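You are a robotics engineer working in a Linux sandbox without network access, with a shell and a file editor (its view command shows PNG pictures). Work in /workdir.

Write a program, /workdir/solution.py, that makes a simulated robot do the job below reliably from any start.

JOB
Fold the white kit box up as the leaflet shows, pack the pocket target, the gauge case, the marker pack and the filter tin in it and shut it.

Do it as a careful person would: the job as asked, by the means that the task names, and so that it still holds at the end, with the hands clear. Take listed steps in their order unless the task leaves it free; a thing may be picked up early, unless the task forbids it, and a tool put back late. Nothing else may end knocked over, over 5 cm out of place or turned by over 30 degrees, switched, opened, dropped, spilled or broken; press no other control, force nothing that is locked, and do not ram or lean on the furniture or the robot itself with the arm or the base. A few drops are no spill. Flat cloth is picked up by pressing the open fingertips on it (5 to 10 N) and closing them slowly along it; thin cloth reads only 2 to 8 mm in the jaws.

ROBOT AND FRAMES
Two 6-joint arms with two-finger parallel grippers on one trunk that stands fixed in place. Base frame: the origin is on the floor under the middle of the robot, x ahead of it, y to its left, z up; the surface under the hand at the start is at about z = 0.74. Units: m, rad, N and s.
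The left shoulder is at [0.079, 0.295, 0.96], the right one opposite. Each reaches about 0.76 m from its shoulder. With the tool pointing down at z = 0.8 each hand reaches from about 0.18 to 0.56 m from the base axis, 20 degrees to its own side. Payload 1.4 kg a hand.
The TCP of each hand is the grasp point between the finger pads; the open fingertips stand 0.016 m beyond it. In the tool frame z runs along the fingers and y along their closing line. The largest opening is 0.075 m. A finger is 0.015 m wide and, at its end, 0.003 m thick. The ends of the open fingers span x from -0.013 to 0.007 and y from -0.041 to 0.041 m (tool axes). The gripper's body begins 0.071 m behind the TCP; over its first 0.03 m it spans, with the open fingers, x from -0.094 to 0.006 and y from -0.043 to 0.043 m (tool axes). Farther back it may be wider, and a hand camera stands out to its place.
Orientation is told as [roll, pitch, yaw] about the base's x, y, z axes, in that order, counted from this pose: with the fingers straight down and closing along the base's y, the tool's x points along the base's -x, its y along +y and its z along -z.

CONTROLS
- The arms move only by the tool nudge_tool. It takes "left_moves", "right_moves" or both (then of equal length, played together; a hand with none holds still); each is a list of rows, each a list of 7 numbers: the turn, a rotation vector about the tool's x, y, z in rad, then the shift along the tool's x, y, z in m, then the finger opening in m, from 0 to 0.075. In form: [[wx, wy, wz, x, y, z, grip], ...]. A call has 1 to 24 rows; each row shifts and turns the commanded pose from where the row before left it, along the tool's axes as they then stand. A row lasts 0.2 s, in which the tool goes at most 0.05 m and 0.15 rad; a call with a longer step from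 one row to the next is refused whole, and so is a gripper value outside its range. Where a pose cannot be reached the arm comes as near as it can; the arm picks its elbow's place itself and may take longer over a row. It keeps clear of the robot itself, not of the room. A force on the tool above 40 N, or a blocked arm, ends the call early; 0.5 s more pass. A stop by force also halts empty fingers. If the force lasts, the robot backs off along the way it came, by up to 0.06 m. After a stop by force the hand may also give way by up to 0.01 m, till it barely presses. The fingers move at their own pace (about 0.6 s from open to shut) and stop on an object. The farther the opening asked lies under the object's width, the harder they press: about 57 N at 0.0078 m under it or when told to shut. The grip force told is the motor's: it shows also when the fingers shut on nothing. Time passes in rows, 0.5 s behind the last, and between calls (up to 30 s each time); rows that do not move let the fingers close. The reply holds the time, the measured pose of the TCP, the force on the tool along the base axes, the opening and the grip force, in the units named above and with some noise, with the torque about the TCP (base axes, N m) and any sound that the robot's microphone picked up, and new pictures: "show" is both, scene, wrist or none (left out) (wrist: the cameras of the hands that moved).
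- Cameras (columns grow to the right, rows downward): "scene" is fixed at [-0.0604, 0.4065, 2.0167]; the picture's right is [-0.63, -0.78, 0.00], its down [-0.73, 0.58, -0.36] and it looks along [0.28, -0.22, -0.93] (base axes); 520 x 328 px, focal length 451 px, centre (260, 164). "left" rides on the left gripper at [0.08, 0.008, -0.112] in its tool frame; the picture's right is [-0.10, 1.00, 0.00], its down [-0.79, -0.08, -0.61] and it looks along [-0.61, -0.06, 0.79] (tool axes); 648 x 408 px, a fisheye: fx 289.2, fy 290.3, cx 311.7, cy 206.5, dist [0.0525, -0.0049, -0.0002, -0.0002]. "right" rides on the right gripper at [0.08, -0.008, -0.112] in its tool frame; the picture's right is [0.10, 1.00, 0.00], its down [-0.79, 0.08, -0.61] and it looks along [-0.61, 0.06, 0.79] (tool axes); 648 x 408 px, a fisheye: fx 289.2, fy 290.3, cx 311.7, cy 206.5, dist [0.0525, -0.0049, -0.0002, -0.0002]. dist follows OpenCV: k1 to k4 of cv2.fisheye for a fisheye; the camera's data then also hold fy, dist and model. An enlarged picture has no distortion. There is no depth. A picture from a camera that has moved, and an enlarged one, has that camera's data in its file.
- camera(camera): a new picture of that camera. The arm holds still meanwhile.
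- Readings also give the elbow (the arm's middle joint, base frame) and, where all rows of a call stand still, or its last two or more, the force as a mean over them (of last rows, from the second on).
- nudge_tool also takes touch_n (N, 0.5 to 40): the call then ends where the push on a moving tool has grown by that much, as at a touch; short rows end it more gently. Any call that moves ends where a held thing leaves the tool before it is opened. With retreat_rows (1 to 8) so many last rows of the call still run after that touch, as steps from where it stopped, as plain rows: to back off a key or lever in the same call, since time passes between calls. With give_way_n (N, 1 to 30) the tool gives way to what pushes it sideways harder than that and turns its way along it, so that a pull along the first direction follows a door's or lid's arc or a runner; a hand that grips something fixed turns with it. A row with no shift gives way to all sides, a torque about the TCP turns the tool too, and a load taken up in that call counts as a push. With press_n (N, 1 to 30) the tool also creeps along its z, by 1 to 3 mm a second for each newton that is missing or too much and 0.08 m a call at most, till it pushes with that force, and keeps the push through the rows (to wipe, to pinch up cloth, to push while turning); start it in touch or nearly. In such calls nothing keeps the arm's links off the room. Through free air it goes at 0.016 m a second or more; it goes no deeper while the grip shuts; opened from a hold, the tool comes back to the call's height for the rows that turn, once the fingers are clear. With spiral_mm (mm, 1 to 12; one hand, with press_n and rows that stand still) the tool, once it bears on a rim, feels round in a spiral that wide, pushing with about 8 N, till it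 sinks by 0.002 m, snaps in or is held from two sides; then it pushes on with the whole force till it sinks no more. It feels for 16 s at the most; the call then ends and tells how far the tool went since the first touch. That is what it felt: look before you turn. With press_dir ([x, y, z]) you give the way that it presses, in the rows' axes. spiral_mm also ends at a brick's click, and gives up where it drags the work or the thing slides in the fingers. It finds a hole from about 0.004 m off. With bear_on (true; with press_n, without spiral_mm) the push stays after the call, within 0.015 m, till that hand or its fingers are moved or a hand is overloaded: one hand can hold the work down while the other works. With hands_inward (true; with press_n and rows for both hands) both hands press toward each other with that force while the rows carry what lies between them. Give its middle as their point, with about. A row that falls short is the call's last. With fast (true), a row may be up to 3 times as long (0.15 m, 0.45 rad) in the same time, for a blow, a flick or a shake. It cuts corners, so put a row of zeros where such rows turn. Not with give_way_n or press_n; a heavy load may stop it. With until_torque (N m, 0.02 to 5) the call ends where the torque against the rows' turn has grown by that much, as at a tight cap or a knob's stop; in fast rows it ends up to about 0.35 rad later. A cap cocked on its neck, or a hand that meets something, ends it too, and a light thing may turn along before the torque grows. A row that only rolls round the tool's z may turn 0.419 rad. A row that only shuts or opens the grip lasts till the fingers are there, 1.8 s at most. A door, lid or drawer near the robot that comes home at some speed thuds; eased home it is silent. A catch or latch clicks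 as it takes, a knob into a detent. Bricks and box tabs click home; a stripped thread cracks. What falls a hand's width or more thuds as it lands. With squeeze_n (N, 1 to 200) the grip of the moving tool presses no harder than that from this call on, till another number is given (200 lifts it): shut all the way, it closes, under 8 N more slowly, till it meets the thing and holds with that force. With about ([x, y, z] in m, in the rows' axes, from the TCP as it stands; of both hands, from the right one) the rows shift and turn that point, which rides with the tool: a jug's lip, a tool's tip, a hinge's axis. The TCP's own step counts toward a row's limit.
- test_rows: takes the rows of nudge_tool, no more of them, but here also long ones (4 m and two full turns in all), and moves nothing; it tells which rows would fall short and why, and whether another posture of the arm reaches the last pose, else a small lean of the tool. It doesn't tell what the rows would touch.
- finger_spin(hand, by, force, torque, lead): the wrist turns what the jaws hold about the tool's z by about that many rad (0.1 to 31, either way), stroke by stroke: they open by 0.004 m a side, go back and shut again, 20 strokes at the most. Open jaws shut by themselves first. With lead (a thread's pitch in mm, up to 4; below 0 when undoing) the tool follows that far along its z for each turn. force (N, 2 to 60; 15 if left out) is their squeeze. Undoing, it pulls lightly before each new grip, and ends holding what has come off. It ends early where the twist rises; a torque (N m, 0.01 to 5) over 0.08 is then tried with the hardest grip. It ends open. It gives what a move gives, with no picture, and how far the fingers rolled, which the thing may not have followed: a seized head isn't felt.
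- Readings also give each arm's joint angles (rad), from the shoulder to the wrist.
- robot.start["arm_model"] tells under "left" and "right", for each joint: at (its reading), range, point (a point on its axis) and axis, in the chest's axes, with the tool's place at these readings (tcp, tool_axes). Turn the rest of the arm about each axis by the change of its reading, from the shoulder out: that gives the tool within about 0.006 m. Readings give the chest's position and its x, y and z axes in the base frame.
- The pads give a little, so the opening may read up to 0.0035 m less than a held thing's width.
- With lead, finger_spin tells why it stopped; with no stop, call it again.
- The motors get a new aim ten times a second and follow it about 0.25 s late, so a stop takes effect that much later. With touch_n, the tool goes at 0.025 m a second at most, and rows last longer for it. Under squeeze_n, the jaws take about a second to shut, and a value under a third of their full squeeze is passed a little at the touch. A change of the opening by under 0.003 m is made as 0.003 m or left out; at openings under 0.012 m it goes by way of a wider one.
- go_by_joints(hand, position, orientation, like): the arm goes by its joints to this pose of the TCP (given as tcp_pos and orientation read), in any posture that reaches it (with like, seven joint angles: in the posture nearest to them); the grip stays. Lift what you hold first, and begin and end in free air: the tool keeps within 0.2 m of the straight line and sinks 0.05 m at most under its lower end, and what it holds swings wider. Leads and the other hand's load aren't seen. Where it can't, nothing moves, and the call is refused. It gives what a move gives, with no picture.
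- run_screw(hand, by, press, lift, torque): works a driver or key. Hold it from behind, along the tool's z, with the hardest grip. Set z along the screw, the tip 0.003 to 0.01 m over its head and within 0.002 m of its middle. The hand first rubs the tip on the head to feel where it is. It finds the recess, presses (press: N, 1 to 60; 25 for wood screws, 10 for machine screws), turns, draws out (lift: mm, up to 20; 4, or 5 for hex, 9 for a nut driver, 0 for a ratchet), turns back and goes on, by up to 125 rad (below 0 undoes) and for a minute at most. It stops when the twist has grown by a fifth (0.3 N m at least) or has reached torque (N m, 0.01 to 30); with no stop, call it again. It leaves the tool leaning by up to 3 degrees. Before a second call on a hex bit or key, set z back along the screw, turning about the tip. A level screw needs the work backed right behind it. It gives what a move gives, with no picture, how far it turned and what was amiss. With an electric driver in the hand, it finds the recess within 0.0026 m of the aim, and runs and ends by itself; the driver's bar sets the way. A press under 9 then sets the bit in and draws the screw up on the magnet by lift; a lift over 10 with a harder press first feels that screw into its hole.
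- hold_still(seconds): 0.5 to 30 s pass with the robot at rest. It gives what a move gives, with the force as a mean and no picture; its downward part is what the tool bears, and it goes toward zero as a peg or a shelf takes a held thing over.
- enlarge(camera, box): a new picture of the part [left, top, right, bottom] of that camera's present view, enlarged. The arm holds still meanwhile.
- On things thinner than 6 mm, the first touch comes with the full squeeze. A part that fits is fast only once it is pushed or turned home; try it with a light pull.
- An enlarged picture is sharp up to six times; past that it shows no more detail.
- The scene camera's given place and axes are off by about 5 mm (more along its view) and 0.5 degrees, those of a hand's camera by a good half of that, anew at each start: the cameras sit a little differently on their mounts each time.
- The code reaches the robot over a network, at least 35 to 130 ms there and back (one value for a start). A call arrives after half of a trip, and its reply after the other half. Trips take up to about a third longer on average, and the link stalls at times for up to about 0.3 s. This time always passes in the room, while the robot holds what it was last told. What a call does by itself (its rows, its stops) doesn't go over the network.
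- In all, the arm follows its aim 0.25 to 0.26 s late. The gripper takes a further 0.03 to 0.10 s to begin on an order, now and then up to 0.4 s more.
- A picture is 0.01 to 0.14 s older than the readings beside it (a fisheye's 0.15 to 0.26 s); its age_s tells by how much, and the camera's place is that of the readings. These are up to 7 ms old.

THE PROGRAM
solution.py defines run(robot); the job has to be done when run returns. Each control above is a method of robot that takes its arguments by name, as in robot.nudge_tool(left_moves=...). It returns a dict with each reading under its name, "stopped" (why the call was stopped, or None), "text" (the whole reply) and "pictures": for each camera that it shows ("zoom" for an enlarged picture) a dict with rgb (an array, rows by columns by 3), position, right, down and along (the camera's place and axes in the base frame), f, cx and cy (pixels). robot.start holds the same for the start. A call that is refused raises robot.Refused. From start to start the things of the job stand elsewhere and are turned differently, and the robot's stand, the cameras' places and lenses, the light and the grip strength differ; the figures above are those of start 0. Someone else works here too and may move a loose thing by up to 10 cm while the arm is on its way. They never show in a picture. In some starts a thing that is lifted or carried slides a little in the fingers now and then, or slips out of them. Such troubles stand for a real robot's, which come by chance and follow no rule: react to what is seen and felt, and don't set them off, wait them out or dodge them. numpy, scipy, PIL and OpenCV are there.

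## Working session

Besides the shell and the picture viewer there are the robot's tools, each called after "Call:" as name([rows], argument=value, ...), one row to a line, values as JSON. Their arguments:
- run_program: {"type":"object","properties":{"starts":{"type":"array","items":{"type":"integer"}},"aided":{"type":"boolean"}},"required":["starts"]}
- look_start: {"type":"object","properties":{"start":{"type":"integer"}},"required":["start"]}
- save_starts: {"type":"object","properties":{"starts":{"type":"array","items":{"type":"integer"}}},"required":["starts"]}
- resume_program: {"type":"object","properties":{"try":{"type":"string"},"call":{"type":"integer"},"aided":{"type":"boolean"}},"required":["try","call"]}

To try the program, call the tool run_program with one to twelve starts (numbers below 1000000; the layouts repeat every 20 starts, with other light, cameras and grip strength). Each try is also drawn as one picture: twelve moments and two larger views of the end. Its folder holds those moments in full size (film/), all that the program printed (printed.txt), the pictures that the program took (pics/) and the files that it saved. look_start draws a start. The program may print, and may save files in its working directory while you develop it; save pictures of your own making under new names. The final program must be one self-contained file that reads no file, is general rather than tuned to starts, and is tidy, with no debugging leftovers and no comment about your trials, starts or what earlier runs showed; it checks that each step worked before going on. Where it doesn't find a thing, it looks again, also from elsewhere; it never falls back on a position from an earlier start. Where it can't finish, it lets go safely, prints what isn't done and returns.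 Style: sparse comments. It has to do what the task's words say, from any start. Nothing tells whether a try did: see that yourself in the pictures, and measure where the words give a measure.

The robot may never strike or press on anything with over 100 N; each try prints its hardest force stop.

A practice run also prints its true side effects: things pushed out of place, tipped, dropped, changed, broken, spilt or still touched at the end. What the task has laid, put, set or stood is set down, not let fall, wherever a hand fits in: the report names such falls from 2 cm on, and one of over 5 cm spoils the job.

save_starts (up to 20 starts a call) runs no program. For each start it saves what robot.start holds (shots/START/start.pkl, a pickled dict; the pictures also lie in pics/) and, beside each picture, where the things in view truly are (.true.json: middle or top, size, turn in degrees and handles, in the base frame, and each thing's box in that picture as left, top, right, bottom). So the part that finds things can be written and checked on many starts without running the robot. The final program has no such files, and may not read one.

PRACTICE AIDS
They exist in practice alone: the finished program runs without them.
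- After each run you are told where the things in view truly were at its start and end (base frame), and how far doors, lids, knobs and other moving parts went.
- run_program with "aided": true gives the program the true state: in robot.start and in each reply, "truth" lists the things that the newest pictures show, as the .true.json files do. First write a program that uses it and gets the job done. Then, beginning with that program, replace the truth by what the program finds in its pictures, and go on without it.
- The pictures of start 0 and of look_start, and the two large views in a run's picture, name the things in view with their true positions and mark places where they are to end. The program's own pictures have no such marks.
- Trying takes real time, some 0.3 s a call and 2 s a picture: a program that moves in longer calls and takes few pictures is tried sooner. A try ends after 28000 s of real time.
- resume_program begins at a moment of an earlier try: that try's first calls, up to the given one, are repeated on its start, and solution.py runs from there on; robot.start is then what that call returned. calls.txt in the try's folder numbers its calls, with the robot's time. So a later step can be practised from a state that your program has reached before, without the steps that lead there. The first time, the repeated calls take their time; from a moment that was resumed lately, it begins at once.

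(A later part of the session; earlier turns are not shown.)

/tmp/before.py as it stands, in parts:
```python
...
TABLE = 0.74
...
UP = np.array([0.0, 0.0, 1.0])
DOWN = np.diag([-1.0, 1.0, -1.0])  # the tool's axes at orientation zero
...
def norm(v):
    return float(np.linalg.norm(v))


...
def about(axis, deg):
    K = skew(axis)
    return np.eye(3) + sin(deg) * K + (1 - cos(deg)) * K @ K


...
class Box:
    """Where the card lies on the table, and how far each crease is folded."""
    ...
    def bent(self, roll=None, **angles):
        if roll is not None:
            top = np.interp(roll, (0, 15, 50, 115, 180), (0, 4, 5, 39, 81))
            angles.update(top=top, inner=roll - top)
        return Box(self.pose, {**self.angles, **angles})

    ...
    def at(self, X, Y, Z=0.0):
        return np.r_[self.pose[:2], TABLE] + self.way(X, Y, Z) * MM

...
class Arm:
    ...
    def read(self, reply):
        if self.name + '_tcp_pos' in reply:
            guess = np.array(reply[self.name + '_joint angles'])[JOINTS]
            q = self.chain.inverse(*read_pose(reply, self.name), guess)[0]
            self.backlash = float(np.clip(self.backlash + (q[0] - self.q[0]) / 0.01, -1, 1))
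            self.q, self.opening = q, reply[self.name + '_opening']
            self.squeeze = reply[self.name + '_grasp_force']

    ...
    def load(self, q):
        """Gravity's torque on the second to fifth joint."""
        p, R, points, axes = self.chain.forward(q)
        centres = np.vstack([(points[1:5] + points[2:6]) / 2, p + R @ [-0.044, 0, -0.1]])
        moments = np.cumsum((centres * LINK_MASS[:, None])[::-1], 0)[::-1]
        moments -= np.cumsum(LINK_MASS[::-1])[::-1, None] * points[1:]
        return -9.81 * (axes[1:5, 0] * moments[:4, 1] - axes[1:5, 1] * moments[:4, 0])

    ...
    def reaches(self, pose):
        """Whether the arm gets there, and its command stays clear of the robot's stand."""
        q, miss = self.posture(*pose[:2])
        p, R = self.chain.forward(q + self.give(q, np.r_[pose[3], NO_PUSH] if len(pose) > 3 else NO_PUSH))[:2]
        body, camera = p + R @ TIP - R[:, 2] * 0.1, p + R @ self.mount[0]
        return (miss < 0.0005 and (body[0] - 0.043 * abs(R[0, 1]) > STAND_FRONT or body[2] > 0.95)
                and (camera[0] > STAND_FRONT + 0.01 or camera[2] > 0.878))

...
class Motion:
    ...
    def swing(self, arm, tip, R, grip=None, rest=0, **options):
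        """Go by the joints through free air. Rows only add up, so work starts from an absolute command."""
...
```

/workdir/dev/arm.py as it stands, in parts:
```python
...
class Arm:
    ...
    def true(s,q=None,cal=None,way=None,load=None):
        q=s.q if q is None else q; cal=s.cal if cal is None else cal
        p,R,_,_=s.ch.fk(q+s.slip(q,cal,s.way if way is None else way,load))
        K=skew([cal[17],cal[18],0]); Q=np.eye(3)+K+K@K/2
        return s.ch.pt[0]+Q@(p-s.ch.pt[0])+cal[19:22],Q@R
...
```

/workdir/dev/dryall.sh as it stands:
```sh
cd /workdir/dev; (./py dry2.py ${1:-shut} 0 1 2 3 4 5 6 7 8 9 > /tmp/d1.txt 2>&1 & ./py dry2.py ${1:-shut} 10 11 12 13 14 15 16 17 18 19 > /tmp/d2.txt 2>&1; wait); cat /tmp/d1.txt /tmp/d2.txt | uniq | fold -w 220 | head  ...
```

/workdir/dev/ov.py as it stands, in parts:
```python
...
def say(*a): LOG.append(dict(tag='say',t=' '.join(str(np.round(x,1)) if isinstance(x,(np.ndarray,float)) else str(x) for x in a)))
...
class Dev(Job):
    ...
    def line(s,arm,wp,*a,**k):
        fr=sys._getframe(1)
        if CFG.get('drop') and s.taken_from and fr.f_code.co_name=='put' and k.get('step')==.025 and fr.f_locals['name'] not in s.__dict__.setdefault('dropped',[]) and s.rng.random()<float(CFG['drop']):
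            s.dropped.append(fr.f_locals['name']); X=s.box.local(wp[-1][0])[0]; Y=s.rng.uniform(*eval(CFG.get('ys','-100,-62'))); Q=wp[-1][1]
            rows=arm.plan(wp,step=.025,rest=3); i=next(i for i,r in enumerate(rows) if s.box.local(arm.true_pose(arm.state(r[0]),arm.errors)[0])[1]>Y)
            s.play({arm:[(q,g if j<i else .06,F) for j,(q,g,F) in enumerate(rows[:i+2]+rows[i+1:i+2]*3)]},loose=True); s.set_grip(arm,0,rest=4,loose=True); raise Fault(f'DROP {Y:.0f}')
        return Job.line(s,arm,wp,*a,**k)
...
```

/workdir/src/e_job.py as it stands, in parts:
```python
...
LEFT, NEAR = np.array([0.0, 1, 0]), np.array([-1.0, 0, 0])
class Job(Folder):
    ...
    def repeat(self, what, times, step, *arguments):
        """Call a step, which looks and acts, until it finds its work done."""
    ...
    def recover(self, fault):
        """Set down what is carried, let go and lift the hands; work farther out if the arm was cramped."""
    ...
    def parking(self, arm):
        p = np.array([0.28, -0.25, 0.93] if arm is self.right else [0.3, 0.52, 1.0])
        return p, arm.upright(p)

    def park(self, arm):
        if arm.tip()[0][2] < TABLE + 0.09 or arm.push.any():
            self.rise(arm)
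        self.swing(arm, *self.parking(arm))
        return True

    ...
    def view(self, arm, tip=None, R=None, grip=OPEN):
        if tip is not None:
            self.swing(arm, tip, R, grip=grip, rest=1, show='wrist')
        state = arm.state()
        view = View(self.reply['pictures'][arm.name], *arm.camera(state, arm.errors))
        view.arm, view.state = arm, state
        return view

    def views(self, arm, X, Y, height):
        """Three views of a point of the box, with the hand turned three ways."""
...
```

```bash
cd /workdir/dev; time N=30 bash dryall.sh; cat exp_w.py; cat mk2.py; cat ov.py
```

```text
0 ok 532 sideL10 sideR10 roll19 wingR13 wingL7 flap25;
1 ok 517 sideL4 sideR7 roll25 wingR7 wingL16 flap25;
2 ok 532 sideR25 sideL4 roll22 wingR7 wingL10 flap25;
3 ok 532 sideR25 sideL7 roll25 wingR13 wingL4 flap25;
4 ok 517 sideR25 sideL10 roll25 wingR10 wingL16 flap25;
5 ok 532 sideR25 sideL10 roll25 wingR13 wingL10 flap25;
6 ok 532 sideR25 sideL7 roll25 wingR10 wingL10 flap25;
7 ok 532 sideL10 sideR7 roll25 wingR10 wingL4 flap25;
8 ok 532 sideL7 sideR7 roll25 wingR7 wingL10 flap25;
9 ok 517 sideL1 sideR7 roll25 wingR10 wingL7 flap25;
10 ok 533 sideR25 sideL10 roll16 wingR10 wingL19 flap25;
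11 ok 517 sideL1 sideR7 roll25 wingR10 wingL16 flap25;
12 ok 518 sideL13 sideR7 roll10 wingR10 wingL25 flap25;
13 ok 517 sideL4 sideR10 roll25 wingR7 wingL16 flap25;
14 ok 517 sideL1 sideR4 roll25 wingR7 wingL4 flap25;
15 ok 532 sideR25 sideL10 roll25 wingR10 wingL16 flap25;
16 ok 532 sideR25 sideL10 roll25 wingR10 wingL10 flap25;
17 ok 533 sideL7 sideR7 roll16 wingR7 wingL16 flap25;
18 ok 532 sideL10 sideR7 roll16 wingR10 wingL16 flap25;
19 ok 533 sideR16 sideL10 roll13 wingR10 wingL4 flap25;

def fresh(s):
    for a in s.arms:
        a.read(s.robot.start); a.command=read_pose(s.robot.start,a.name); a.adrift=True; a.rebase(); a.grip=a.opening
    s.note_truth(s.robot.start)
def main(s):
    fresh(s); s.box=s.box.bent(wingR=95)
    s.repeat('a wing does not stand', 4, s.tuck, 'wingL', (-126.4, 230), s.box.way(0, 1), 89.5)
# mk2.py [final] [truth=1] [upto=step] [from=run:step] [exp=file]
import sys,glob,base64,re
A=dict((a.split('=')+[1])[:2] for a in sys.argv[1:]); src='\n\n'.join(open(f).read() for f in sorted(glob.glob('/workdir/src/*.py')))
if 'final' not in A:
    if 'from' in A:
        run,step=A.pop('from').split(':'); d=glob.glob(f'/workdir/runs/{run}*')[0]; A['after']=step
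        A['state']=base64.b64encode(open(f'{d}/state_{step}.pkl','rb').read()).decode()
        print(d.split('/')[-1],re.findall(f'== saved {step} at call (\\d+)',open(d+'/say.txt').read()))
    src+=open('/workdir/dev/ov.py').read()+(open(f'/workdir/dev/{A["exp"]}.py').read() if 'exp' in A else '')+f'\nCFG={A!r}\n'
open('/workdir/solution.py','w').write(src); compile(src,'s','exec')


# ======== development overlay
import pickle,sys,base64,traceback,time,zlib
LOG=[]
SHORT={'right side':'sideR','left side':'sideL','right front ear':'fearR','left front ear':'fearL','right back ear':'bearR','left back ear':'bearL','front wall':'front','wall top':'top','inner wall':'inner','back wall':'back','lid':'lid','lid flap':'flap','right lid wing':'wingR','left lid wing':'wingL'}
GOODN=('pocket target','gauge case','marker pack','filter tin')
def say(*a): LOG.append(dict(tag='say',t=' '.join(str(np.round(x,1)) if isinstance(x,(np.ndarray,float)) else str(x) for x in a)))
def I(v): return '['+' '.join(f'{x:.0f}' for x in v)+']'
def felt(a):
    p,R,P,A=a.chain.forward(a.q); lag=a.friction(a.q)
    return np.linalg.lstsq(np.cross(A,p+R@TIP-P)/(STIFFNESS*lag)[:,None],(a.asked-a.q)/lag-a.lead,rcond=None)[0]
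class Spy:
    def __init__(s,robot): s._r=robot; s.start=robot.start; s.Refused=robot.Refused; s.n=0
    def __getattr__(s,name):
        def f(**k):
            r=getattr(s._r,name)(**k); s.n+=1
            return r
        return f
def where():
    f=sys._getframe(2); out=[]
    while f:
        if f.f_code.co_name not in ('call','play','line','repeat','run','<module>','look','estimate','<lambda>','views','main') and 'solution' in f.f_code.co_filename: out.append(f.f_code.co_name)
        f=f.f_back
    return '.'.join(out[:2][::-1])
class Dev(Job):
    T=None
    def note_truth(s,r):
        if s.T is None: s.T=dict(ang={},goods={},box=None,boff=np.zeros(3),tilt=0)
        T=s.T; ch=[]
        for t in r.get('truth',[]):
            k=SHORT.get(t['name'][14:])
            if k and 'now' in t:
                if abs(t['now']-T.setdefault('shown',{}).get(k,0))>1.5: T['shown'][k]=t['now']; ch.append(f'{k}={t["now"]:.0f}')
                T['ang'][k]=t['now']
            elif t['name']=='white kit box':
                b=np.r_[t['centre'][:2],t['yaw']]
                if T['box'] is None or norm((b-T.get('sb',b))[:2])>.0015 or abs(wrap(b[2]-T.get('sb',b)[2]))>1.5 or abs(t.get('tilt',0)-T['tilt'])>1: ch.append(f'BOX{I(b*[1e3,1e3,1])}'+(f't{t["tilt"]}' if t.get('tilt') else '')); T['sb']=b
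                T['box']=b; T['tilt']=t.get('tilt',0)
            elif t['name'] in GOODN:
                g=np.r_[t['centre'],t.get('yaw',0),t.get('tilt',0)]; o=T['goods'].get(t['name'])
                if o is not None and norm((g-o)[:3])>.002: ch.append(t['name'][:5]+I(g*[1e3,1e3,1e3,1,1]))
                T['goods'][t['name']]=g
        return ' '.join(ch)
    def call(s,control,**k):
        if not hasattr(s,'rng'): s.rng=np.random.default_rng(int(CFG.get('seed',0))+int(1e4*abs(sum(s.robot.start['right_tcp_pos']))))
        try:
            mv=[a for a in s.arms if a.name+'_moves' in k]; w=where()
            pr=float(CFG.get('chaos',0))*(8 if re.search('roll_in|seat_tabs|lower_lid|tuck_flap|lift_lid|raise_front',w) else 1)*(s.robot.n>24)
            if CFG.get('only'): pr=float(CFG['chaos'])*bool(re.search(CFG['only'].replace(',','|'),w))*(getattr(s,'nch',0)<int(CFG.get('nch',1)))
            if mv and 'show' not in k and s.rng.random()<pr and not w.startswith('recover'):
                s.nch=getattr(s,'nch',0)+1; n=s.rng.integers(1,len(k[mv[0].name+'_moves'])+1); k=dict(k); cmd={a:a.command for a in s.arms}; G={a:a.grip for a in s.arms}
                for a in mv:
                    k[a.name+'_moves']=k[a.name+'_moves'][:n]; p,R=a.command
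                    for m in k[a.name+'_moves']: p,R=p+R@m[3:6],R@matrix(m[:3])
                    cmd[a]=p,R; G[a]=m[6]
                r=Job.call(s,control,**k); rows={}
                for a in s.arms:
                    (p,R),(q,Q)=cmd[a],read_pose(r,a.name); rows[a.name+'_moves']=[]
                    for f in (.5,1):
                        d,w_=R.T@(q-p)*f,rotvec(R.T@Q)*f; d*=min(1,.049/max(norm(d),1e-9)); w_*=min(1,.148/max(norm(w_),1e-9))
                        rows[a.name+'_moves'].append([*map(float,w_),*map(float,d),float(np.clip(G[a],0,OPEN))]); p,R=p+R@d,R@matrix(w_)
                s.note_truth(r); keep={a.name+x:r[a.name+x] for a in s.arms for x in('_tcp_pos','_orientation')}
                r=Job.call(s,control,**rows); r=s.reply={**r,**keep,'stopped':r['stopped'] or f'stopped in row {n}: CHAOS'}
            else: r=Job.call(s,control,**k)
        except Fault as e: say('REFUSED',control,e); raise
        s.pend=(where(),[a for a in s.arms if a.name+'_moves' in k],s.note_truth(r),control)
        if control!='nudge_tool': s.trace()
        return r
    def trace(s):
        if not getattr(s,'pend',None): return
        w,arms,ch,control=s.pend; s.pend=None; r=s.reply; b=s.box or Box([0,0,0]); t=f'  {s.robot.n} {w}'
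        for a in arms:
            (p,R),(q,Q)=a.tip(),a.aim(); t+=f' {a.name[0].upper()}{I(b.local(p))} e{I((p-q)@b.R/MM)} F{I(felt(a)@b.R)} w{I(np.degrees(rotvec(R@Q.T)@b.R))} o{a.opening/MM:.1f}/{a.squeeze:.0f}'
        bad=r['stopped'] or next((x for x in r['text'].split('\n') if 'out of reach' in x),'')
        t+=''.join(' ## '+x for x in r['text'].split('\n') if not re.match(r'(time_s|left_|right_|chest |stops so far|stopped|heard|(left|right) joints allow|picture)',x) and x.strip())[:200]
        say(t,ch,r.get('heard') or '',('!! '+bad[:150]) if bad else '')
    def play(s,*a,**k):
        try: Job.play(s,*a,**k)
        finally: s.trace()
    def line(s,arm,wp,*a,**k):
        fr=sys._getframe(1)
        if CFG.get('drop') and s.taken_from and fr.f_code.co_name=='put' and k.get('step')==.025 and fr.f_locals['name'] not in s.__dict__.setdefault('dropped',[]) and s.rng.random()<float(CFG['drop']):
            s.dropped.append(fr.f_locals['name']); X=s.box.local(wp[-1][0])[0]; Y=s.rng.uniform(*eval(CFG.get('ys','-100,-62'))); Q=wp[-1][1]
            rows=arm.plan(wp,step=.025,rest=3); i=next(i for i,r in enumerate(rows) if s.box.local(arm.true_pose(arm.state(r[0]),arm.errors)[0])[1]>Y)
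            s.play({arm:[(q,g if j<i else .06,F) for j,(q,g,F) in enumerate(rows[:i+2]+rows[i+1:i+2]*3)]},loose=True); s.set_grip(arm,0,rest=4,loose=True); raise Fault(f'DROP {Y:.0f}')
        return Job.line(s,arm,wp,*a,**k)
    def recover(s,fault):
        say('FAULT',s.robot.n,where(),str(fault)[:200],[f.name for f in traceback.extract_tb(fault.__traceback__)][1:5]); Job.recover(s,fault)
        s.nf=getattr(s,'nf',0)+1
        if s.nf==int(CFG.get('strict',99)): raise Unfinished('strict')
    def repeat(s,what,times,*a): return Job.repeat(s,what,min(times,int(CFG.get('times',99))),*a)
    def view(s,arm,*a,**k):
        v=Job.view(s,arm,*a,**k); c=s.reply['pictures'][arm.name]
        v.id=len(LOG); LOG.append(dict(tag='view',n=s.robot.n,where=where(),arm=arm.name,pic={**c,'rgb':cv2.imencode('.jpg',c['rgb'],[cv2.IMWRITE_JPEG_QUALITY,95])[1]},eye=v.eye,axes=v.axes,tip=arm.tip(),opening=arm.opening,T=pickle.loads(pickle.dumps(s.T))))
        return v
    def true_box(s): return Box(s.T['box']+s.T['boff'],s.T['ang'])
    def estimate(s,views,*a,**k):
        e=dict(tag='look',n=s.robot.n,where=where(),ids=[v.id for v in views],args=a,kw=k,prior=(s.box.pose,s.box.angles),T=pickle.loads(pickle.dumps(s.T))); LOG.append(e)
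        aided=s.T['box'] is not None
        if CFG.get('truth'): b=s.true_box(); msg=''
        else:
            t0=time.time(); b=Job.estimate(s,views,*a,**k); msg=f'{time.time()-t0:.1f}s'
            if b is None: say('look',s.robot.n,e['where'],'NOT FOUND'); return b
            if aided:
                t=s.true_box(); d=b.pose-t.pose; d[2]=wrap(d[2])
                msg+=f' ERR {I(d*[1e3,1e3,1])} '+' '.join(f'{n}{b[n]-t[n]:+.0f}' for n in NAMES[1:] if abs(b[n]-t[n])>3)
        e['got']=(b.pose,b.angles)
        say('look',s.robot.n,e['where'],I(b.pose*[1e3,1e3,1]),' '.join(f'{n}={b[n]:.0f}' for n in NAMES[1:] if abs(b[n]-s.box[n])>2.5),msg)
        return b
    def spy(s,view,name,*more):
        if CFG.get('truth'):
            for k,g in s.T['goods'].items(): s.goods[k]=Good(k,np.r_[g[:2]+s.T['boff'][:2],g[2]-GOODS[k][0][2]/2e3],g[3]+90)
            return s.goods.get(name)
        g=Job.spy(s,view,name,*more); msg=''
        if g and name in s.T['goods']:
            t=s.T['goods'][name]; msg=f'ERR {I((g.foot+UP*g.size[2]/2-t[:3]-np.r_[s.T["boff"][:2],0])*1e3)} {(g.yaw-t[3]+45)%90-45:.0f}'
        if name: say('spy',s.robot.n,name[:6],(I(g.foot*1e3),g.yaw) if g else None,msg)
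        return g
    def map_table(s,views):
        Job.map_table(s,views)
        if s.T['box'] is not None: s.T['boff']=s.box.pose-s.T['box']; s.T['boff'][2]=wrap(s.T['boff'][2])
        LOG.append(dict(tag='map',room=s.room,box=s.box.pose)); say('edge',s.table_edge*1e3,'boff',s.T['boff']*[1e3,1e3,1])
    def save(s,name):
        d={k:v for k,v in s.__dict__.items() if k not in('seen','rng','robot','reply','arms','left','right','box','pend')}
        d['goods']={k:(g.foot,g.yaw) for k,g in s.goods.items()}; d['box']=(s.box.pose,s.box.angles); d['n']=s.robot.n
        d['arms']=[({k:v for k,v in a.__dict__.items() if k!='chain'},a.chain.__dict__) for a in s.arms]
        open(f'state_{name}.pkl','wb').write(zlib.compress(pickle.dumps(d))); say('== saved',name,'at call',s.robot.n,f't={s.reply["time_s"]:.0f}')
def restore(blob,spy):
    d=pickle.loads(zlib.decompress(blob)); s=Dev.__new__(Dev); s.robot=spy; s.reply=spy.start; spy.n=d.pop('n'); arms=[]
    for ad,cd in d.pop('arms'):
        a=Arm.__new__(Arm); a.droop=0.; a.__dict__.update(ad); a.chain=Chain.__new__(Chain); a.chain.__dict__.update(cd); arms.append(a)
    s.__dict__.update(d); s.box=Box(*s.box); s.taken_from=s.set_down=None; s.awkward=[]; s.looked=None; s.too_flat=12; s.setbacks=0; s.seatings=0; s.nf=0; s.goods={k:Good(k,*g) for k,g in d.get('goods',{}).items()}; s.arms=tuple(arms); s.left,s.right=arms
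    return s
def run(robot):
    np.set_printoptions(suppress=True); spy=Spy(robot); names=[f.__name__ for f in Job.STEPS]
    if CFG.get('state'): s=restore(base64.b64decode(CFG['state']),spy)
    else: s=Dev(spy); s.note_truth(robot.start)
    try:
        if 'main' in globals() and CFG.get('state'): main(s)
        else:
            for n in names[names.index(CFG['after'])+1 if CFG.get('after') else 0:names.index(CFG.get('upto','shut'))+1]:
                getattr(s,n)(); s.save(n)
            if 'main' in globals(): main(s)
        say('END ok',' '.join(f'{k}={v:.0f}' for k,v in s.T['ang'].items()))
    except (Fault,Unfinished) as e:
        say('END FAILED',s.robot.n,repr(e)[:200],[f.name for f in traceback.extract_tb(e.__traceback__)][1:6])
        Job.recover(s,e); print('Not done:',e)
    except Exception: say('END CRASH',traceback.format_exc()[-700:])
    pickle.dump(LOG,open('log.pkl','wb')); open('say.txt','w').write('\n'.join(e['t'] for e in LOG if e['tag']=='say')+'\n')
real	6m4.320s
user	10m3.514s
sys	1m36.639s
```

```bash
cd /workdir; ls shots | head -30; python3 - <<'E'
import json,glob
for f in sorted(glob.glob('shots/11/pics/*scene.true.json')+glob.glob('shots/12/pics/*scene.true.json')):
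    d=json.load(open(f))
    print(f)
    for t in (d if isinstance(d,list) else d.get('things',d)):
        if 'white kit box ' not in t['name'] and "box's" not in t['name']: print({k:v for k,v in t.items() if k!='box'})
E
sed -n 1,300p src/b_see.py | grep -n "GOODS\b" | head; grep -n "GOODS = " -A8 src/*.py
```

```text
0
1
10
11
12
13
14
15
16
17
18
19
2
3
4
5
6
7
8
9
shots/11/pics/000_scene.true.json
{'name': 'white kit box', 'centre': [0.432, 0.195, 0.741], 'size': [0.183, 0.173, 0.003], 'yaw': 169.0, 'tilt': 0, 'foot_top_z': [0.74, 0.743]}
{'name': 'pocket target', 'centre': [0.393, -0.234, 0.752], 'size': [0.044, 0.058, 0.016], 'yaw': -90.0, 'tilt': 0, 'foot_top_z': [0.744, 0.76]}
{'name': 'gauge case', 'centre': [0.393, -0.31, 0.754], 'size': [0.042, 0.062, 0.02], 'yaw': -90.0, 'tilt': 0, 'foot_top_z': [0.744, 0.764]}
{'name': 'marker pack', 'centre': [0.497, -0.234, 0.753], 'size': [0.044, 0.044, 0.018], 'yaw': -90.0, 'tilt': 0, 'foot_top_z': [0.744, 0.762]}
{'name': 'filter tin', 'centre': [0.497, -0.31, 0.753], 'size': [0.045, 0.045, 0.019], 'yaw': -90.0, 'tilt': 0, 'foot_top_z': [0.744, 0.763]}
{'name': 'kit goods tray', 'centre': [0.445, -0.272, 0.746], 'size': [0.16, 0.22, 0.012], 'yaw': -90.0, 'tilt': 0, 'foot_top_z': [0.74, 0.752]}
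shots/12/pics/000_scene.true.json
{'name': 'white kit box', 'centre': [0.35, 0.171, 0.741], 'size': [0.183, 0.173, 0.003], 'yaw': 173.0, 'tilt': 0, 'foot_top_z': [0.74, 0.743]}
{'name': 'pocket target', 'centre': [0.293, -0.234, 0.752], 'size': [0.044, 0.058, 0.016], 'yaw': -90.0, 'tilt': 0, 'foot_top_z': [0.744, 0.76]}
{'name': 'gauge case', 'centre': [0.293, -0.31, 0.754], 'size': [0.042, 0.062, 0.02], 'yaw': -90.0, 'tilt': 0, 'foot_top_z': [0.744, 0.764]}
{'name': 'marker pack', 'centre': [0.397, -0.234, 0.753], 'size': [0.044, 0.044, 0.018], 'yaw': -90.0, 'tilt': 0, 'foot_top_z': [0.744, 0.762]}
{'name': 'filter tin', 'centre': [0.397, -0.31, 0.753], 'size': [0.045, 0.045, 0.019], 'yaw': -90.0, 'tilt': 0, 'foot_top_z': [0.744, 0.763]}
{'name': 'kit goods tray', 'centre': [0.345, -0.272, 0.746], 'size': [0.16, 0.22, 0.012], 'yaw': -90.0, 'tilt': 0, 'foot_top_z': [0.74, 0.752]}
217:GOODS = {'pocket target': ((58, 44, 16), (-42, 38)), 'gauge case': ((62, 42, 20), (40, 38)),
226:        self.size = np.array(GOODS[name][0]) * MM
267:            height = GOODS[name][0][2] * MM
src/b_see.py:217:GOODS = {'pocket target': ((58, 44, 16), (-42, 38)), 'gauge case': ((62, 42, 20), (40, 38)),
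src/b_see.py-218-         'marker pack': ((44, 44, 18), (-47, -26)), 'filter tin': ((45, 45, 19), (48, -26))}
src/b_see.py-219-
src/b_see.py-220-
src/b_see.py-221-class Good:
src/b_see.py-222-    """One of the goods, lying flat with the middle of its underside at `foot`."""
src/b_see.py-223-
src/b_see.py-224-    def __init__(self, name, foot, yaw):
src/b_see.py-225-        self.name, self.foot, self.yaw, self.R = name, foot, yaw, about(UP, yaw)
```

```bash
cd /workdir; grep -n "class Good" -A110 src/b_see.py
```

```text
221:class Good:
222-    """One of the goods, lying flat with the middle of its underside at `foot`."""
223-
224-    def __init__(self, name, foot, yaw):
225-        self.name, self.foot, self.yaw, self.R = name, foot, yaw, about(UP, yaw)
226-        self.size = np.array(GOODS[name][0]) * MM
227-        ring = np.c_[cos(np.arange(0, 360, 5)), sin(np.arange(0, 360, 5)), np.zeros(72)]
228-        if name != 'filter tin':
229-            ring /= np.abs(ring).max(1)[:, None]
230-        self.outline = foot + (ring * self.size / 2) @ self.R.T
231-
232-    def gap(self, points):
233-        distance = np.linalg.norm(points[:, None, :2] - self.outline[:, :2], axis=-1).min(1)
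234-        return np.where(inside(self.outline[:, :2], points), -distance, distance).min()
235-
236-    def stencil(self, eye, n):
237-        """How it should look from the eye on a 1 mm grid at the height of its top: 1 on its colour, -1 beside it."""
238-        top = self.foot + UP * self.size[2]
239-        if self.name == 'pocket target':
240-            xy = (lattice(n) @ self.R)[..., :2] / CHECKER
241-            black = (np.abs(xy) < (3.5, 2.5)).all(-1) & (np.round(xy).sum(-1) % 2 == 0)
242-            return (2 * black - 1) * (np.abs(xy) < (4, 3)).all(-1)
243-        seen = eye + (self.outline - eye) * (eye[2] - top[2]) / (eye[2] - self.foot[2])
244-        cells = (np.r_[self.outline, seen] - top)[:, 1::-1] / MM + n
245-        shape = cv2.fillConvexPoly(np.zeros((2 * n + 1,) * 2, 'u1'), cv2.convexHull((cells * 16).astype('i4')),
246-                                   1, shift=4) > 0
247-        return 2 * shape - widen(shape, 13).astype(int)
248-
249-
250-def find_good(view, name):
251-    """The good where its stencil best matches its colour, or None."""
252-    colour, n, best, plane = view.colour(name), 52, (0.5, None), GROUND + UP * 0.02
253-    if name == 'pocket target':
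254-        mask = widen(colour > 0.8, 5) & widen(colour < -0.8, 5) & ~view.dark
255-        hidden = view.dark
256-    else:
257-        mask = colour > 0
258-        hidden = view.dark & ~widen(mask, 5)
259-    near = np.linalg.norm(plane - view.eye, axis=-1) < 0.45
260-    cover = cv2.blur((view.shows(mask, plane) & near).astype('f4'), (9, 9))
261-    for _ in range(3):
262-        i = np.unravel_index(cover.argmax(), cover.shape)
263-        if cover[i] < 0.2 or best[1]:
264-            break
265-        cover[np.linalg.norm(GROUND - GROUND[i], axis=-1) < 0.05] = 0
266-        for floor in (0.003, 0.021):
267-            height = GOODS[name][0][2] * MM
268-            ray = plane[i] - view.eye
269-            middle = view.eye + ray * (TABLE + floor + height - view.eye[2]) / ray[2]
270-            grid = middle + lattice(70) * MM
271-            image = view.sample(colour, view.pixels(grid)) * view.shows(~hidden, grid)
272-            for yaw in range(0, 1 if name == 'filter tin' else 180, 3):
273-                stencil = Good(name, middle - UP * height, yaw).stencil(view.eye, n)
274-                match = (cv2.matchTemplate(image.astype('f4'), stencil.astype('f4'), cv2.TM_CCORR)
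275-                         / np.abs(stencil).sum())
276-                j = np.unravel_index(match.argmax(), match.shape)
277-                if match[j] - 2 * floor > best[0]:
278-                    best = match[j] - 2 * floor, Good(name, grid[j[0] + n, j[1] + n] - UP * height, yaw)
279-    return best
280-
281-
282-def find_face_down(view, box):
283-    """The pocket target with its plain side up: an oblong that is brighter than its surroundings all round."""
284-    grid = np.r_[view.eye[:2], TABLE + 0.018] + lattice(110) * 2 * MM
285-    uv, best = view.pixels(grid), (0.5, None)
286-    light = np.log(view.sample(view.rgb[..., 2], uv)).astype('f4')
287-    white = narrow(view.shows(~view.dark, grid), 21) & (np.abs(view.sample(view.tint, uv) + 0.36) < 0.25)
288-    weight = white * np.where(np.abs(box.local(grid)).max(-1) < 70, 4.5, 2)  # on card it stands out less
289-    for yaw in range(0, 180, 4):
290-        x, y, _ = np.moveaxis(2 * lattice(22) @ about(UP, yaw), -1, 0)
291-        steps = []
292-        for (out, along), half in product(((x - 29, y / 22), (-x - 29, y / 22), (y - 22, x / 29), (-y - 22, x / 29)),
293-                                          (-0.45, 0.45)):
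294-            inner, outer = ((np.abs(out - d) < 1.6) & (np.abs(along - half) < 0.42) for d in (-2.6, 2.6))
295-            steps.append(cv2.filter2D(light, -1, inner / inner.sum() - outer / outer.sum()))
296-        score = np.min(steps, 0) * weight
297-        i = np.unravel_index(score.argmax(), score.shape)
298-        if score[i] > best[0]:
299-            best = score[i], Good('pocket target', grid[i] - UP * 0.016, yaw)
300-    return best
```

```bash
cd /workdir/dev; cat > exp_t.py <<'E'

def shove(s,name,way,far):
    arm=s.right; g=s.T['goods'][name]; c=np.r_[g[:2]+s.T['boff'][:2],TABLE+0.011]; way=np.array(way,float)
    p=c-way*0.037
    for lean in (10,15,20,25,30,35):
        R=about(LEFT,-lean)@DOWN
        if arm.reaches((p+UP*.08,R)) and arm.reaches((p+way*(far+.01),R)): break
    s.swing(arm,p+UP*.08,R,grip=0); s.line(arm,[(p+UP*.02,R),(p,R)],step=.01,rest=1)
    s.line(arm,[(p+way*far,R)],step=.004,rest=2); s.line(arm,[(p+way*(far-.006),R),(p+UP*.1,R)],rest=1,show='wrist')
    say('shoved',name,s.T['goods'][name]*[1e3,1e3,1e3,1,1])
def main(s):
    s.park(s.left); s.work=np.array([0.39,0.07,0.]); s.box=Box(s.work.copy()).bent(sideR=90,sideL=90,front=90,roll=180,back=40)
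    def look(arm,X,Y,*g):
        s.seen=s.views(arm,X,Y,0.15); return s.box
    s.look=look
    def packed(g): return s.set_down==g.name and norm(g.foot-s.box.at(0,0))<.12 if hasattr(g,'seen') else Job.packed(s,g)
    def put(name):
        if s.set_down==name: return True
        return s.put(name)
    s.repeat('x',3,lambda: s.view(s.right,*s.parking(s.right)) or True)
    far=s.T['goods']['pocket target'][0]>.35
    if far:
        for name,way,d in (('marker pack',(0,1,0),.030),('gauge case',(0,-1,0),.030),('gauge case',(-1,0,0),.034)):
            try: shove(s,name,way,d)
            except Fault as f: s.recover(f)
    for name in (('marker pack','gauge case') if far else ('gauge case','pocket target')):
        s.awkward=[]; s.repeat(name,8,put,name)
    s.park(s.right)
E
python3 mk2.py upto=survey exp=exp_t
```

```text
(no output)
```

Call:
run_program(starts=[212,211], aided=true)

```text
start 212: the program ran to its end; ended at 138 s after 57 calls; force stops 0; side effects: none; picture: runs/126_start212/film.png
truly, at the start (base frame, m): white kit box middle [0.35, 0.171, 0.741], turned 173.0 degrees; pocket target middle [0.293, -0.234, 0.752], turned -90.0 degrees; white kit box inside top [0.35, 0.169, 0.743], turned 173.0 degrees; gauge case middle [0.293, -0.31, 0.754], turned -90.0 degrees; marker pack middle [0.397, -0.234, 0.753], turned -90.0 degrees; filter tin middle [0.397, -0.31, 0.753], turned -90.0 degrees; kit goods tray middle [0.345, -0.272, 0.746], turned -90.0 degrees; white kit box right back ear middle [0.222, 0.075, 0.741], turned to 0.0 degrees (shut 90.0, open 0.0); white kit box back wall middle [0.337, 0.061, 0.741], turned to -0.0 degrees (shut 90.0, open 0.0); white kit box right lid wing middle [0.219, -0.035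, 0.741], turned to 0.0 degrees (shut 90.0, open 0.0); white kit box lid middle [0.325, -0.044, 0.741], turned to 0.0 degrees (shut 90.0, open 0.0); white kit box lid flap middle [0.313, -0.144, 0.741], turned to 0.0 degrees (shut 90.0, open 0.0); white kit box right side middle [0.235, 0.184, 0.741], turned to 0.0 degrees (shut 90.0, open 0.0); white kit box left back ear middle [0.452, 0.048, 0.741], turned to 0.0 degrees (shut 90.0, open 0.0); white kit box left lid wing middle [0.429, -0.06, 0.741], turned to 0.0 degrees (shut 90.0, open 0.0); white kit box left side middle [0.465, 0.157, 0.741], turned to 0.0 degrees (shut 90.0, open 0.0)
truly, at the end (base frame, m): white kit box middle [0.35, 0.171, 0.741], turned 173.0 degrees; pocket target middle [0.348, 0.108, 0.751], turned -91.0 degrees; white kit box inside top [0.35, 0.169, 0.743], turned 173.0 degrees; gauge case middle [0.428, 0.109, 0.753], turned -180.0 degrees; marker pack middle [0.397, -0.234, 0.753], turned -90.0 degrees; filter tin middle [0.397, -0.31, 0.753], turned -90.0 degrees; kit goods tray middle [0.345, -0.272, 0.746], turned -90.0 degrees; white kit box lid flap middle [0.313, -0.144, 0.742], turned to 0.0 degrees (shut 90.0, open 0.0); white kit box lid middle [0.325, -0.044, 0.742], turned to -0.0 degrees (shut 90.0, open 0.0); white kit box right lid wing middle [0.219, -0.035, 0.742], turned to -0.0 degrees (shut 90.0, open 0.0); white kit box left lid wing middle [0.429, -0.06, 0.742], turned to 0.0 degrees (shut 90.0, open 0.0); white kit box inner wall middle [0.369, 0.335, 0.742], turned to -0.0 degrees (shut 90.0, open 0.0); white kit box wall top middle [0.366, 0.308, 0.742], turned to -0.0 degrees (shut 90.0, open 0.0); white kit box right front ear middle [0.248, 0.296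, 0.742], turned to -0.0 degrees (shut 90.0, open 0.0); white kit box back wall middle [0.337, 0.061, 0.742], turned to 0.0 degrees (shut 90.0, open 0.0); white kit box front wall middle [0.363, 0.281, 0.742], turned to -0.0 degrees (shut 90.0, open 0.0)
truly, parts that move: white kit box right back ear turns from 90 (shut) to 0 (open) degrees: 0 at the start, 0 to 0 on the way, 0 at the end; white kit box back wall turns from 90 (shut) to 0 (open) degrees: -0 at the start, -0 to -0 on the way, 0 at the end; white kit box right lid wing turns from 90 (shut) to 0 (open) degrees: 0 at the start, 0 to 0 on the way, -0 at the end; white kit box lid turns from 90 (shut) to 0 (open) degrees: 0 at the start, 0 to 0 on the way, -0 at the end; white kit box lid flap turns from 90 (shut) to 0 (open) degrees: 0 at the start, 0 to 0 on the way, 0 at the end; white kit box right side turns from 90 (shut) to 0 (open) degrees: 0 at the start, 0 to 0 on the way, 0 at the end; white kit box left back ear turns from 90 (shut) to 0 (open) degrees: 0 at the start, 0 to 0 on the way, 0 at the end; white kit box left lid wing turns from 90 (shut) to 0 (open) degrees: 0 at the start, 0 to 0 on the way, 0 at the end

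start 211: the program ran to its end; ended at 182 s after 77 calls; force stops 0; side effects: none; picture: runs/126_start211/film.png
truly, at the start (base frame, m): white kit box middle [0.432, 0.195, 0.741], turned 169.0 degrees; pocket target middle [0.393, -0.234, 0.752], turned -90.0 degrees; white kit box inside top [0.432, 0.193, 0.743], turned 169.0 degrees; gauge case middle [0.393, -0.31, 0.754], turned -90.0 degrees; marker pack middle [0.497, -0.234, 0.753], turned -90.0 degrees; filter tin middle [0.497, -0.31, 0.753], turned -90.0 degrees; white kit box right lid wing middle [0.287, -0.001, 0.741], turned to 0.0 degrees (shut 90.0, open 0.0); white kit box right back ear middle [0.298, 0.108, 0.741], turned to 0.0 degrees (shut 90.0, open 0.0); white kit box lid middle [0.391, -0.018, 0.741], turned to 0.0 degrees (shut 90.0, open 0.0); white kit box back wall middle [0.411, 0.086, 0.741], turned to -0.0 degrees (shut 90.0, open 0.0); white kit box right side middle [0.319, 0.217, 0.741], turned to 0.0 degrees (shut 90.0, open 0.0); white kit box lid flap middle [0.372, -0.117, 0.741], turned to 0.0 degrees (shut 90.0, open 0.0); white kit box left lid wing middle [0.495, -0.041, 0.741], turned to 0.0 degrees (shut 90.0, open 0.0); white kit box left back ear middle [0.525, 0.065, 0.741], turned to 0.0 degrees (shut 90.0, open 0.0); white kit box right front ear middle [0.34, 0.327, 0.741], turned to -0.0 degrees (shut 90.0, open 0.0); white kit box left side middle [0.546, 0.173, 0.741], turned to 0.0 degrees (shut 90.0, open 0.0)
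truly, at the end (base frame, m): white kit box middle [0.432, 0.195, 0.741], turned 169.0 degrees; pocket target middle [0.393, -0.235, 0.752], turned -90.0 degrees; white kit box inside top [0.432, 0.193, 0.743], turned 169.0 degrees; gauge case middle [0.417, 0.101, 0.753], turned -90.0 degrees; marker pack middle [0.332, 0.04, 0.752], turned -91.0 degrees; filter tin middle [0.497, -0.311, 0.753], turned -90.0 degrees; white kit box lid flap middle [0.372, -0.117, 0.742], turned to 0.0 degrees (shut 90.0, open 0.0); kit goods tray middle [0.445, -0.273, 0.746], turned -90.0 degrees; white kit box right lid wing middle [0.287, -0.001, 0.742], turned to 0.0 degrees (shut 90.0, open 0.0); white kit box lid middle [0.391, -0.018, 0.741], turned to 0.0 degrees (shut 90.0, open 0.0); white kit box right front ear middle [0.34, 0.327, 0.742], turned to 0.0 degrees (shut 90.0, open 0.0); white kit box inner wall middle [0.463, 0.357, 0.742], turned to 0.0 degrees (shut 90.0, open 0.0); white kit box left lid wing middle [0.495, -0.041, 0.741], turned to 0.0 degrees (shut 90.0, open 0.0); white kit box wall top middle [0.458, 0.331, 0.742], turned to 0.0 degrees (shut 90.0, open 0.0); white kit box front wall middle [0.453, 0.304, 0.742], turned to 0.0 degrees (shut 90.0, open 0.0); white kit box right side middle [0.319, 0.217, 0.742], turned to 0.0 degrees (shut 90.0, open 0.0)
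truly, parts that move: white kit box right lid wing turns from 90 (shut) to 0 (open) degrees: 0 at the start, 0 to 0 on the way, 0 at the end; white kit box right back ear turns from 90 (shut) to 0 (open) degrees: 0 at the start, 0 to 0 on the way, 0 at the end; white kit box lid turns from 90 (shut) to 0 (open) degrees: 0 at the start, -0.1 to 0 on the way, 0 at the end; white kit box back wall turns from 90 (shut) to 0 (open) degrees: -0 at the start, -0 to 0.1 on the way, -0 at the end; white kit box right side turns from 90 (shut) to 0 (open) degrees: 0 at the start, 0 to 0 on the way, 0 at the end; white kit box lid flap turns from 90 (shut) to 0 (open) degrees: 0 at the start, 0 to 0 on the way, 0 at the end; white kit box left lid wing turns from 90 (shut) to 0 (open) degrees: 0 at the start, 0 to 0 on the way, 0 at the end; white kit box left back ear turns from 90 (shut) to 0 (open) degrees: 0 at the start, 0 to 0 on the way, 0 at the end
```

```bash
cd /workdir/runs; sed -n '/saved survey/,$p' 126_start212/say.txt | grep -v "view.swing\|views.view" | cut -c1-230; echo ======; sed -n '/saved survey/,$p' 126_start211/say.txt | grep -v "view.swing\|views.view" | cut -c1-230
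```

```text
== saved survey at call 24 t=59
  25 park.swing   
  26 park.swing L[96 -345 259] e[2 -0 -1] F[-0 0 1] w[-0 -0 0] o74.9/0   
spy 30 gauge  ('[288 -314 743]', 0) ERR [-4 1 -1] 0
  31 reach_for.swing   
  32 reach_for.swing R[-102 -382 87] e[0 2 -1] F[-0 -1 2] w[-0 0 0] o74.9/0   
  33 put.reach_for R[-101 -382 72] e[1 1 -1] F[-0 -1 3] w[-0 -0 0] o74.9/0   
spy 33 gauge  ('[286 -314 743]', 0) ERR [-6 1 -1] 0
  34 put.reach_for R[-104 -382 36] e[-0 2 -1] F[-0 -1 2] w[-0 -0 0] o74.9/0   
spy 34 gauge  ('[286 -313 743]', 0) ERR [-6 2 -1] 0
  35 put.put R[-105 -381 8] e[-1 1 -0] F[0 -0 2] w[-0 0 -0] o74.9/0   
  36 put.set_grip R[-104 -381 8] e[-1 1 -1] F[-0 -1 2] w[-0 0 -0] o61.9/25   
  38 put.put R[38 31 36] e[-2 -7 -10] F[-1 -1 5] w[-1 1 -0] o61.9/25 gauge[428 106 783 -180 1]  
  39 put.put R[38 35 6] e[-2 -3 -2] F[0 0 -0] w[-1 1 -0] o61.9/25 gauge[428 109 753 -180 0]  
  40 put.set_grip R[39 34 7] e[-1 -4 -2] F[0 0 -1] w[-1 0 -0] o73.7/0   
  41 put.put R[42 36 86] e[2 -2 2] F[-1 -0 1] w[0 -0 -0] o73.7/0   
spy 44 pocket ('[289 -236 743]', 0) ERR [-3 3 -1] 0
  45 reach_for.swing   
  46 reach_for.swing R[-99 -304 87] e[2 1 -2] F[-0 -0 2] w[-0 -0 0] o59.7/0   
  47 put.reach_for R[-102 -305 71] e[-1 0 -3] F[-0 -0 2] w[-0 0 0] o59.7/0   
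spy 47 pocket ('[287 -237 743]', 0) ERR [-6 2 -1] 0
  48 put.reach_for R[-104 -307 36] e[-0 0 -0] F[0 0 -0] w[-0 0 0] o59.7/0   
spy 48 pocket ('[288 -237 743]', 0) ERR [-5 2 -1] 0
  49 put.put R[-103 -306 8] e[-1 1 -0] F[0 -0 -0] w[-0 0 0] o59.7/0   
  50 put.set_grip R[-104 -307 8] e[-2 0 -1] F[0 0 1] w[-0 0 0] o43.3/24   
  51 put.put R[-43 35 43] e[-1 -3 -3] F[0 -1 5] w[-0 0 -1] o43.3/24 pocke[349 109 787 -91 0]  
  52 put.put R[-43 35 7] e[-1 -3 -1] F[0 -0 2] w[-0 0 -0] o43.3/25 pocke[348 108 751 -91 0]  
  53 put.set_grip R[-43 34 5] e[-1 -4 -4] F[0 -1 4] w[-0 0 -0] o55.5/0   
  54 put.put R[-40 37 83] e[2 -1 -1] F[-0 -0 2] w[0 -0 -0] o55.5/0   
  55 park.rise R[-60 11 120] e[-0 -1 -2] F[-0 0 1] w[-0 -0 0] o55.5/0   
  56 park.swing   
  57 park.swing R[-110 -319 190] e[-0 1 0] F[0 -0 -0] w[-0 -0 0] o55.5/0   
END ok bearR=0 back=0 wingR=-0 lid=-0 flap=0 sideR=0 bearL=0 wingL=0 sideL=0 front=-0 top=-0 fearR=-0 inner=-0 fearL=0
======
== saved survey at call 24 t=60
  25 park.swing   
  26 park.swing L[203 -291 259] e[2 -1 -1] F[-0 0 0] w[-0 -1 0] o75.0/0   
  28 shove.swing   
  29 shove.swing R[119 -338 90] e[1 0 -1] F[-0 0 1] w[-0 -0 0] o0.0/38   
  30 shove R[118 -338 9] e[-1 0 -2] F[-0 0 1] w[-0 0 -0] o0.0/38   
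  31 shove R[118 -311 10] e[-0 -2 -1] F[-0 0 0] w[-0 0 -0] o0.0/38 marke[498 -218 753 -92 0]  
  32 shove R[118 -336 110] e[-0 2 -1] F[-0 -0 0] w[0 0 0] o0.0/38   
shoved marker pack [ 498. -218.  753.  -92.    0.]
  33 shove.swing   
  34 shove.swing R[14 -343 90] e[-0 -2 -1] F[-0 0 1] w[-0 0 -0] o0.0/39   
  35 shove R[13 -342 10] e[-1 -1 -1] F[-0 0 2] w[-0 -0 -0] o0.0/39   
  36 shove R[14 -367 11] e[0 4 -0] F[-0 -1 1] w[1 -0 0] o0.0/38 gauge[394 -326 754 -88 0]  
  37 shove R[13 -341 110] e[-1 -1 -1] F[0 0 -0] w[-0 0 -0] o0.0/39   
shoved gauge case [ 394. -326.  754.  -88.    0.]
  38 shove.swing   
  39 shove.swing R[54 -393 90] e[2 1 -1] F[-1 0 2] w[0 -1 0] o0.0/38   
  40 shove R[51 -392 23] e[-1 1 12] F[2 -0 -8] w[0 0 0] o0.0/39   
  41 shove R[47 -393 25] e[28 1 14] F[-1 -0 -5] w[0 -6 0] o0.0/38 gauge[390 -327 754 -88 0]  
  42 shove R[52 -394 112] e[-0 -0 1] F[0 0 -1] w[0 0 -0] o0.0/38   
shoved gauge case [ 390. -327.  754.  -88.    0.]
spy 45 marker ('[511 -213 743]', 78) ERR [2 2 -1] -10
  46 reach_for.swing   
  47 reach_for.swing R[123 -284 87] e[1 -0 -1] F[-0 0 1] w[-0 -0 -0] o60.0/0   
  48 put.reach_for R[121 -285 71] e[-1 -2 -3] F[-0 0 -0] w[-0 0 0] o60.0/0   
spy 48 marker ('[509 -213 743]', 87) ERR [-1 3 -1] -1
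  49 put.reach_for R[118 -286 34] e[-1 -3 -2] F[-0 0 1] w[-0 0 -0] o60.0/0   
spy 49 marker ('[508 -213 743]', 0) ERR [-1 3 -1] 2
  50 put.put R[118 -286 7] e[-1 -3 -1] F[0 0 0] w[-0 0 -0] o60.0/0   
  51 put.set_grip R[117 -284 5] e[-1 -1 -3] F[-0 -0 2] w[0 0 0] o46.4/24   
  52 put.set_grip R[117 -284 4] e[-2 -1 -4] F[0 -0 2] w[-0 0 0] o54.5/0   
  53 put.put R[115 -285 10] e[-4 -2 -4] F[0 0 1] w[-0 1 0] o54.5/0   
  54 put.set_grip R[117 -285 15] e[-1 -2 1] F[0 0 -1] w[-0 0 0] o43.5/24   
  55 put.put R[-49 -26 45] e[-2 0 -1] F[0 -0 -0] w[-0 1 -0] o43.5/24 marke[333 41 784 -90 3]  
  56 put.put R[-49 -26 14] e[-2 0 -0] F[0 -0 1] w[0 0 -0] o43.5/25 marke[332 41 753 -91 3]  
  57 put.set_grip R[-50 -27 12] e[-3 -1 -3] F[0 -0 1] w[-0 1 -0] o55.4/0   
  58 put.put R[-47 -27 88] e[-0 -1 -1] F[-0 0 -1] w[-0 1 -0] o55.4/0   
spy 61 gauge  None 
spy 62 gauge  ('[401 -323 743]', 3) ERR [-1 2 -1] 2
  63 reach_for.swing   
  64 reach_for.swing R[11 -391 88] e[0 1 -0] F[-0 -0 0] w[0 -0 0] o58.0/0   
  65 put.reach_for R[11 -391 73] e[-0 1 -0] F[-0 -0 0] w[0 -0 0] o58.0/0   
spy 65 gauge  ('[397 -323 743]', 0) ERR [-4 1 -1] -1
  66 put.reach_for R[8 -393 36] e[1 0 -0] F[-0 0 1] w[-0 -0 -0] o58.0/0   
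spy 66 gauge  ('[400 -323 743]', 0) ERR [-1 1 -1] -1
  67 put.put R[10 -394 9] e[0 -0 0] F[-0 0 0] w[-0 -0 -0] o58.0/0   
  68 put.set_grip R[10 -395 9] e[0 -1 0] F[-0 0 0] w[-0 -0 -0] o44.5/24   
  69 put.set_grip R[9 -394 8] e[-1 -1 -0] F[-0 0 1] w[-0 -0 -0] o52.5/0   
  70 put.put R[9 -394 17] e[-1 -1 -1] F[0 0 0] w[-0 0 -0] o52.5/0   
  71 put.set_grip R[9 -394 17] e[-1 -0 -1] F[0 0 -0] w[-0 0 -0] o41.7/26   
  72 put.put R[37 32 38] e[-3 -6 -8] F[-0 -0 2] w[-1 1 -0] o41.7/26 gauge[416 99 775 -90 1]  
  73 put.put R[38 34 16] e[-2 -4 -2] F[1 0 -0] w[-1 1 -0] o41.7/25 gauge[417 101 753 -90 0]  
  74 put.set_grip R[38 34 15] e[-2 -4 -2] F[0 0 0] w[-1 1 -0] o53.7/0   
  75 put.put R[42 36 92] e[2 -2 -0] F[0 1 -0] w[-0 0 -0] o53.7/0   
  76 park.swing   
  77 park.swing R[-113 -319 189] e[-3 1 -1] F[0 -0 1] w[0 1 0] o53.7/0   
END ok wingR=0 bearR=0 lid=0 back=-0 sideR=0 flap=0 wingL=0 bearL=0 fearR=0 sideL=0 front=0 top=0 inner=0 fearL=-0
```

```bash
cd /workdir; python3 - <<'E'
import json,glob
for i in range(20):
    d=json.load(open(f'shots/{i}/pics/000_scene.true.json'))
    d=d if isinstance(d,list) else d.get('things',d)
    print(i,[(t['name'][:5],t['centre'][:2],t['yaw']) for t in d if t['name'] in('kit goods tray','gauge case','white kit box')])
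E
cd dev; python3 - <<'E'
s=open('exp_t.py').read()
s=s.replace("far=s.T['goods']['pocket target'][0]>.35","far=False").replace("('gauge case','pocket target')","GOODS")
open('exp_u.py','w').write(s)
E
python3 mk2.py upto=survey exp=exp_u
```

```text
0 [('white', [0.345, 0.301], 175.0), ('gauge', [0.293, -0.16], -90.0), ('kit g', [0.345, -0.122], -90.0)]
1 [('white', [0.402, 0.318], 177.0), ('gauge', [0.343, -0.16], -90.0)]
2 [('white', [0.518, 0.29], -166.0), ('gauge', [0.443, -0.21], -90.0), ('kit g', [0.495, -0.172], -90.0)]
3 [('white', [0.465, 0.198], -179.0), ('gauge', [0.393, -0.262], -89.0)]
4 [('white', [0.483, 0.223], 173.0), ('gauge', [0.393, -0.26], -90.0), ('kit g', [0.445, -0.222], -90.0)]
5 [('white', [0.513, 0.272], 165.0), ('gauge', [0.393, -0.21], -90.0)]
6 [('white', [0.522, 0.227], 141.0), ('gauge', [0.443, -0.26], -90.0)]
7 [('white', [0.4, 0.323], 157.0), ('gauge', [0.343, -0.16], -90.0)]
8 [('white', [0.4, 0.28], -165.0), ('gauge', [0.343, -0.21], -90.0)]
9 [('white', [0.413, 0.218], -171.0), ('gauge', [0.343, -0.26], -90.0), ('kit g', [0.395, -0.222], -90.0)]
10 [('white', [0.439, 0.117], 170.0), ('gauge', [0.393, -0.36], -90.0), ('kit g', [0.445, -0.322], -90.0)]
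11 [('white', [0.432, 0.195], 169.0), ('gauge', [0.393, -0.31], -90.0), ('kit g', [0.445, -0.272], -90.0)]
12 [('white', [0.35, 0.171], 173.0), ('gauge', [0.293, -0.31], -90.0), ('kit g', [0.345, -0.272], -90.0)]
13 [('white', [0.402, 0.173], 176.0), ('gauge', [0.343, -0.31], -90.0), ('kit g', [0.395, -0.272], -90.0)]
14 [('white', [0.406, 0.166], 173.0), ('gauge', [0.343, -0.31], -90.0), ('kit g', [0.395, -0.272], -90.0)]
15 [('white', [0.436, 0.157], 168.0), ('gauge', [0.393, -0.31], -90.0)]
16 [('white', [0.455, 0.169], 169.0), ('gauge', [0.343, -0.31], -90.0), ('kit g', [0.395, -0.272], -90.0)]
17 [('white', [0.394, 0.13], -162.0), ('gauge', [0.343, -0.36], -90.0), ('kit g', [0.395, -0.322], -90.0)]
18 [('white', [0.349, 0.226], 177.0), ('gauge', [0.293, -0.26], -90.0), ('kit g', [0.345, -0.222], -90.0)]
19 [('white', [0.409, 0.13], 169.0), ('gauge', [0.293, -0.36], -90.0), ('kit g', [0.345, -0.322], -90.0)]
```

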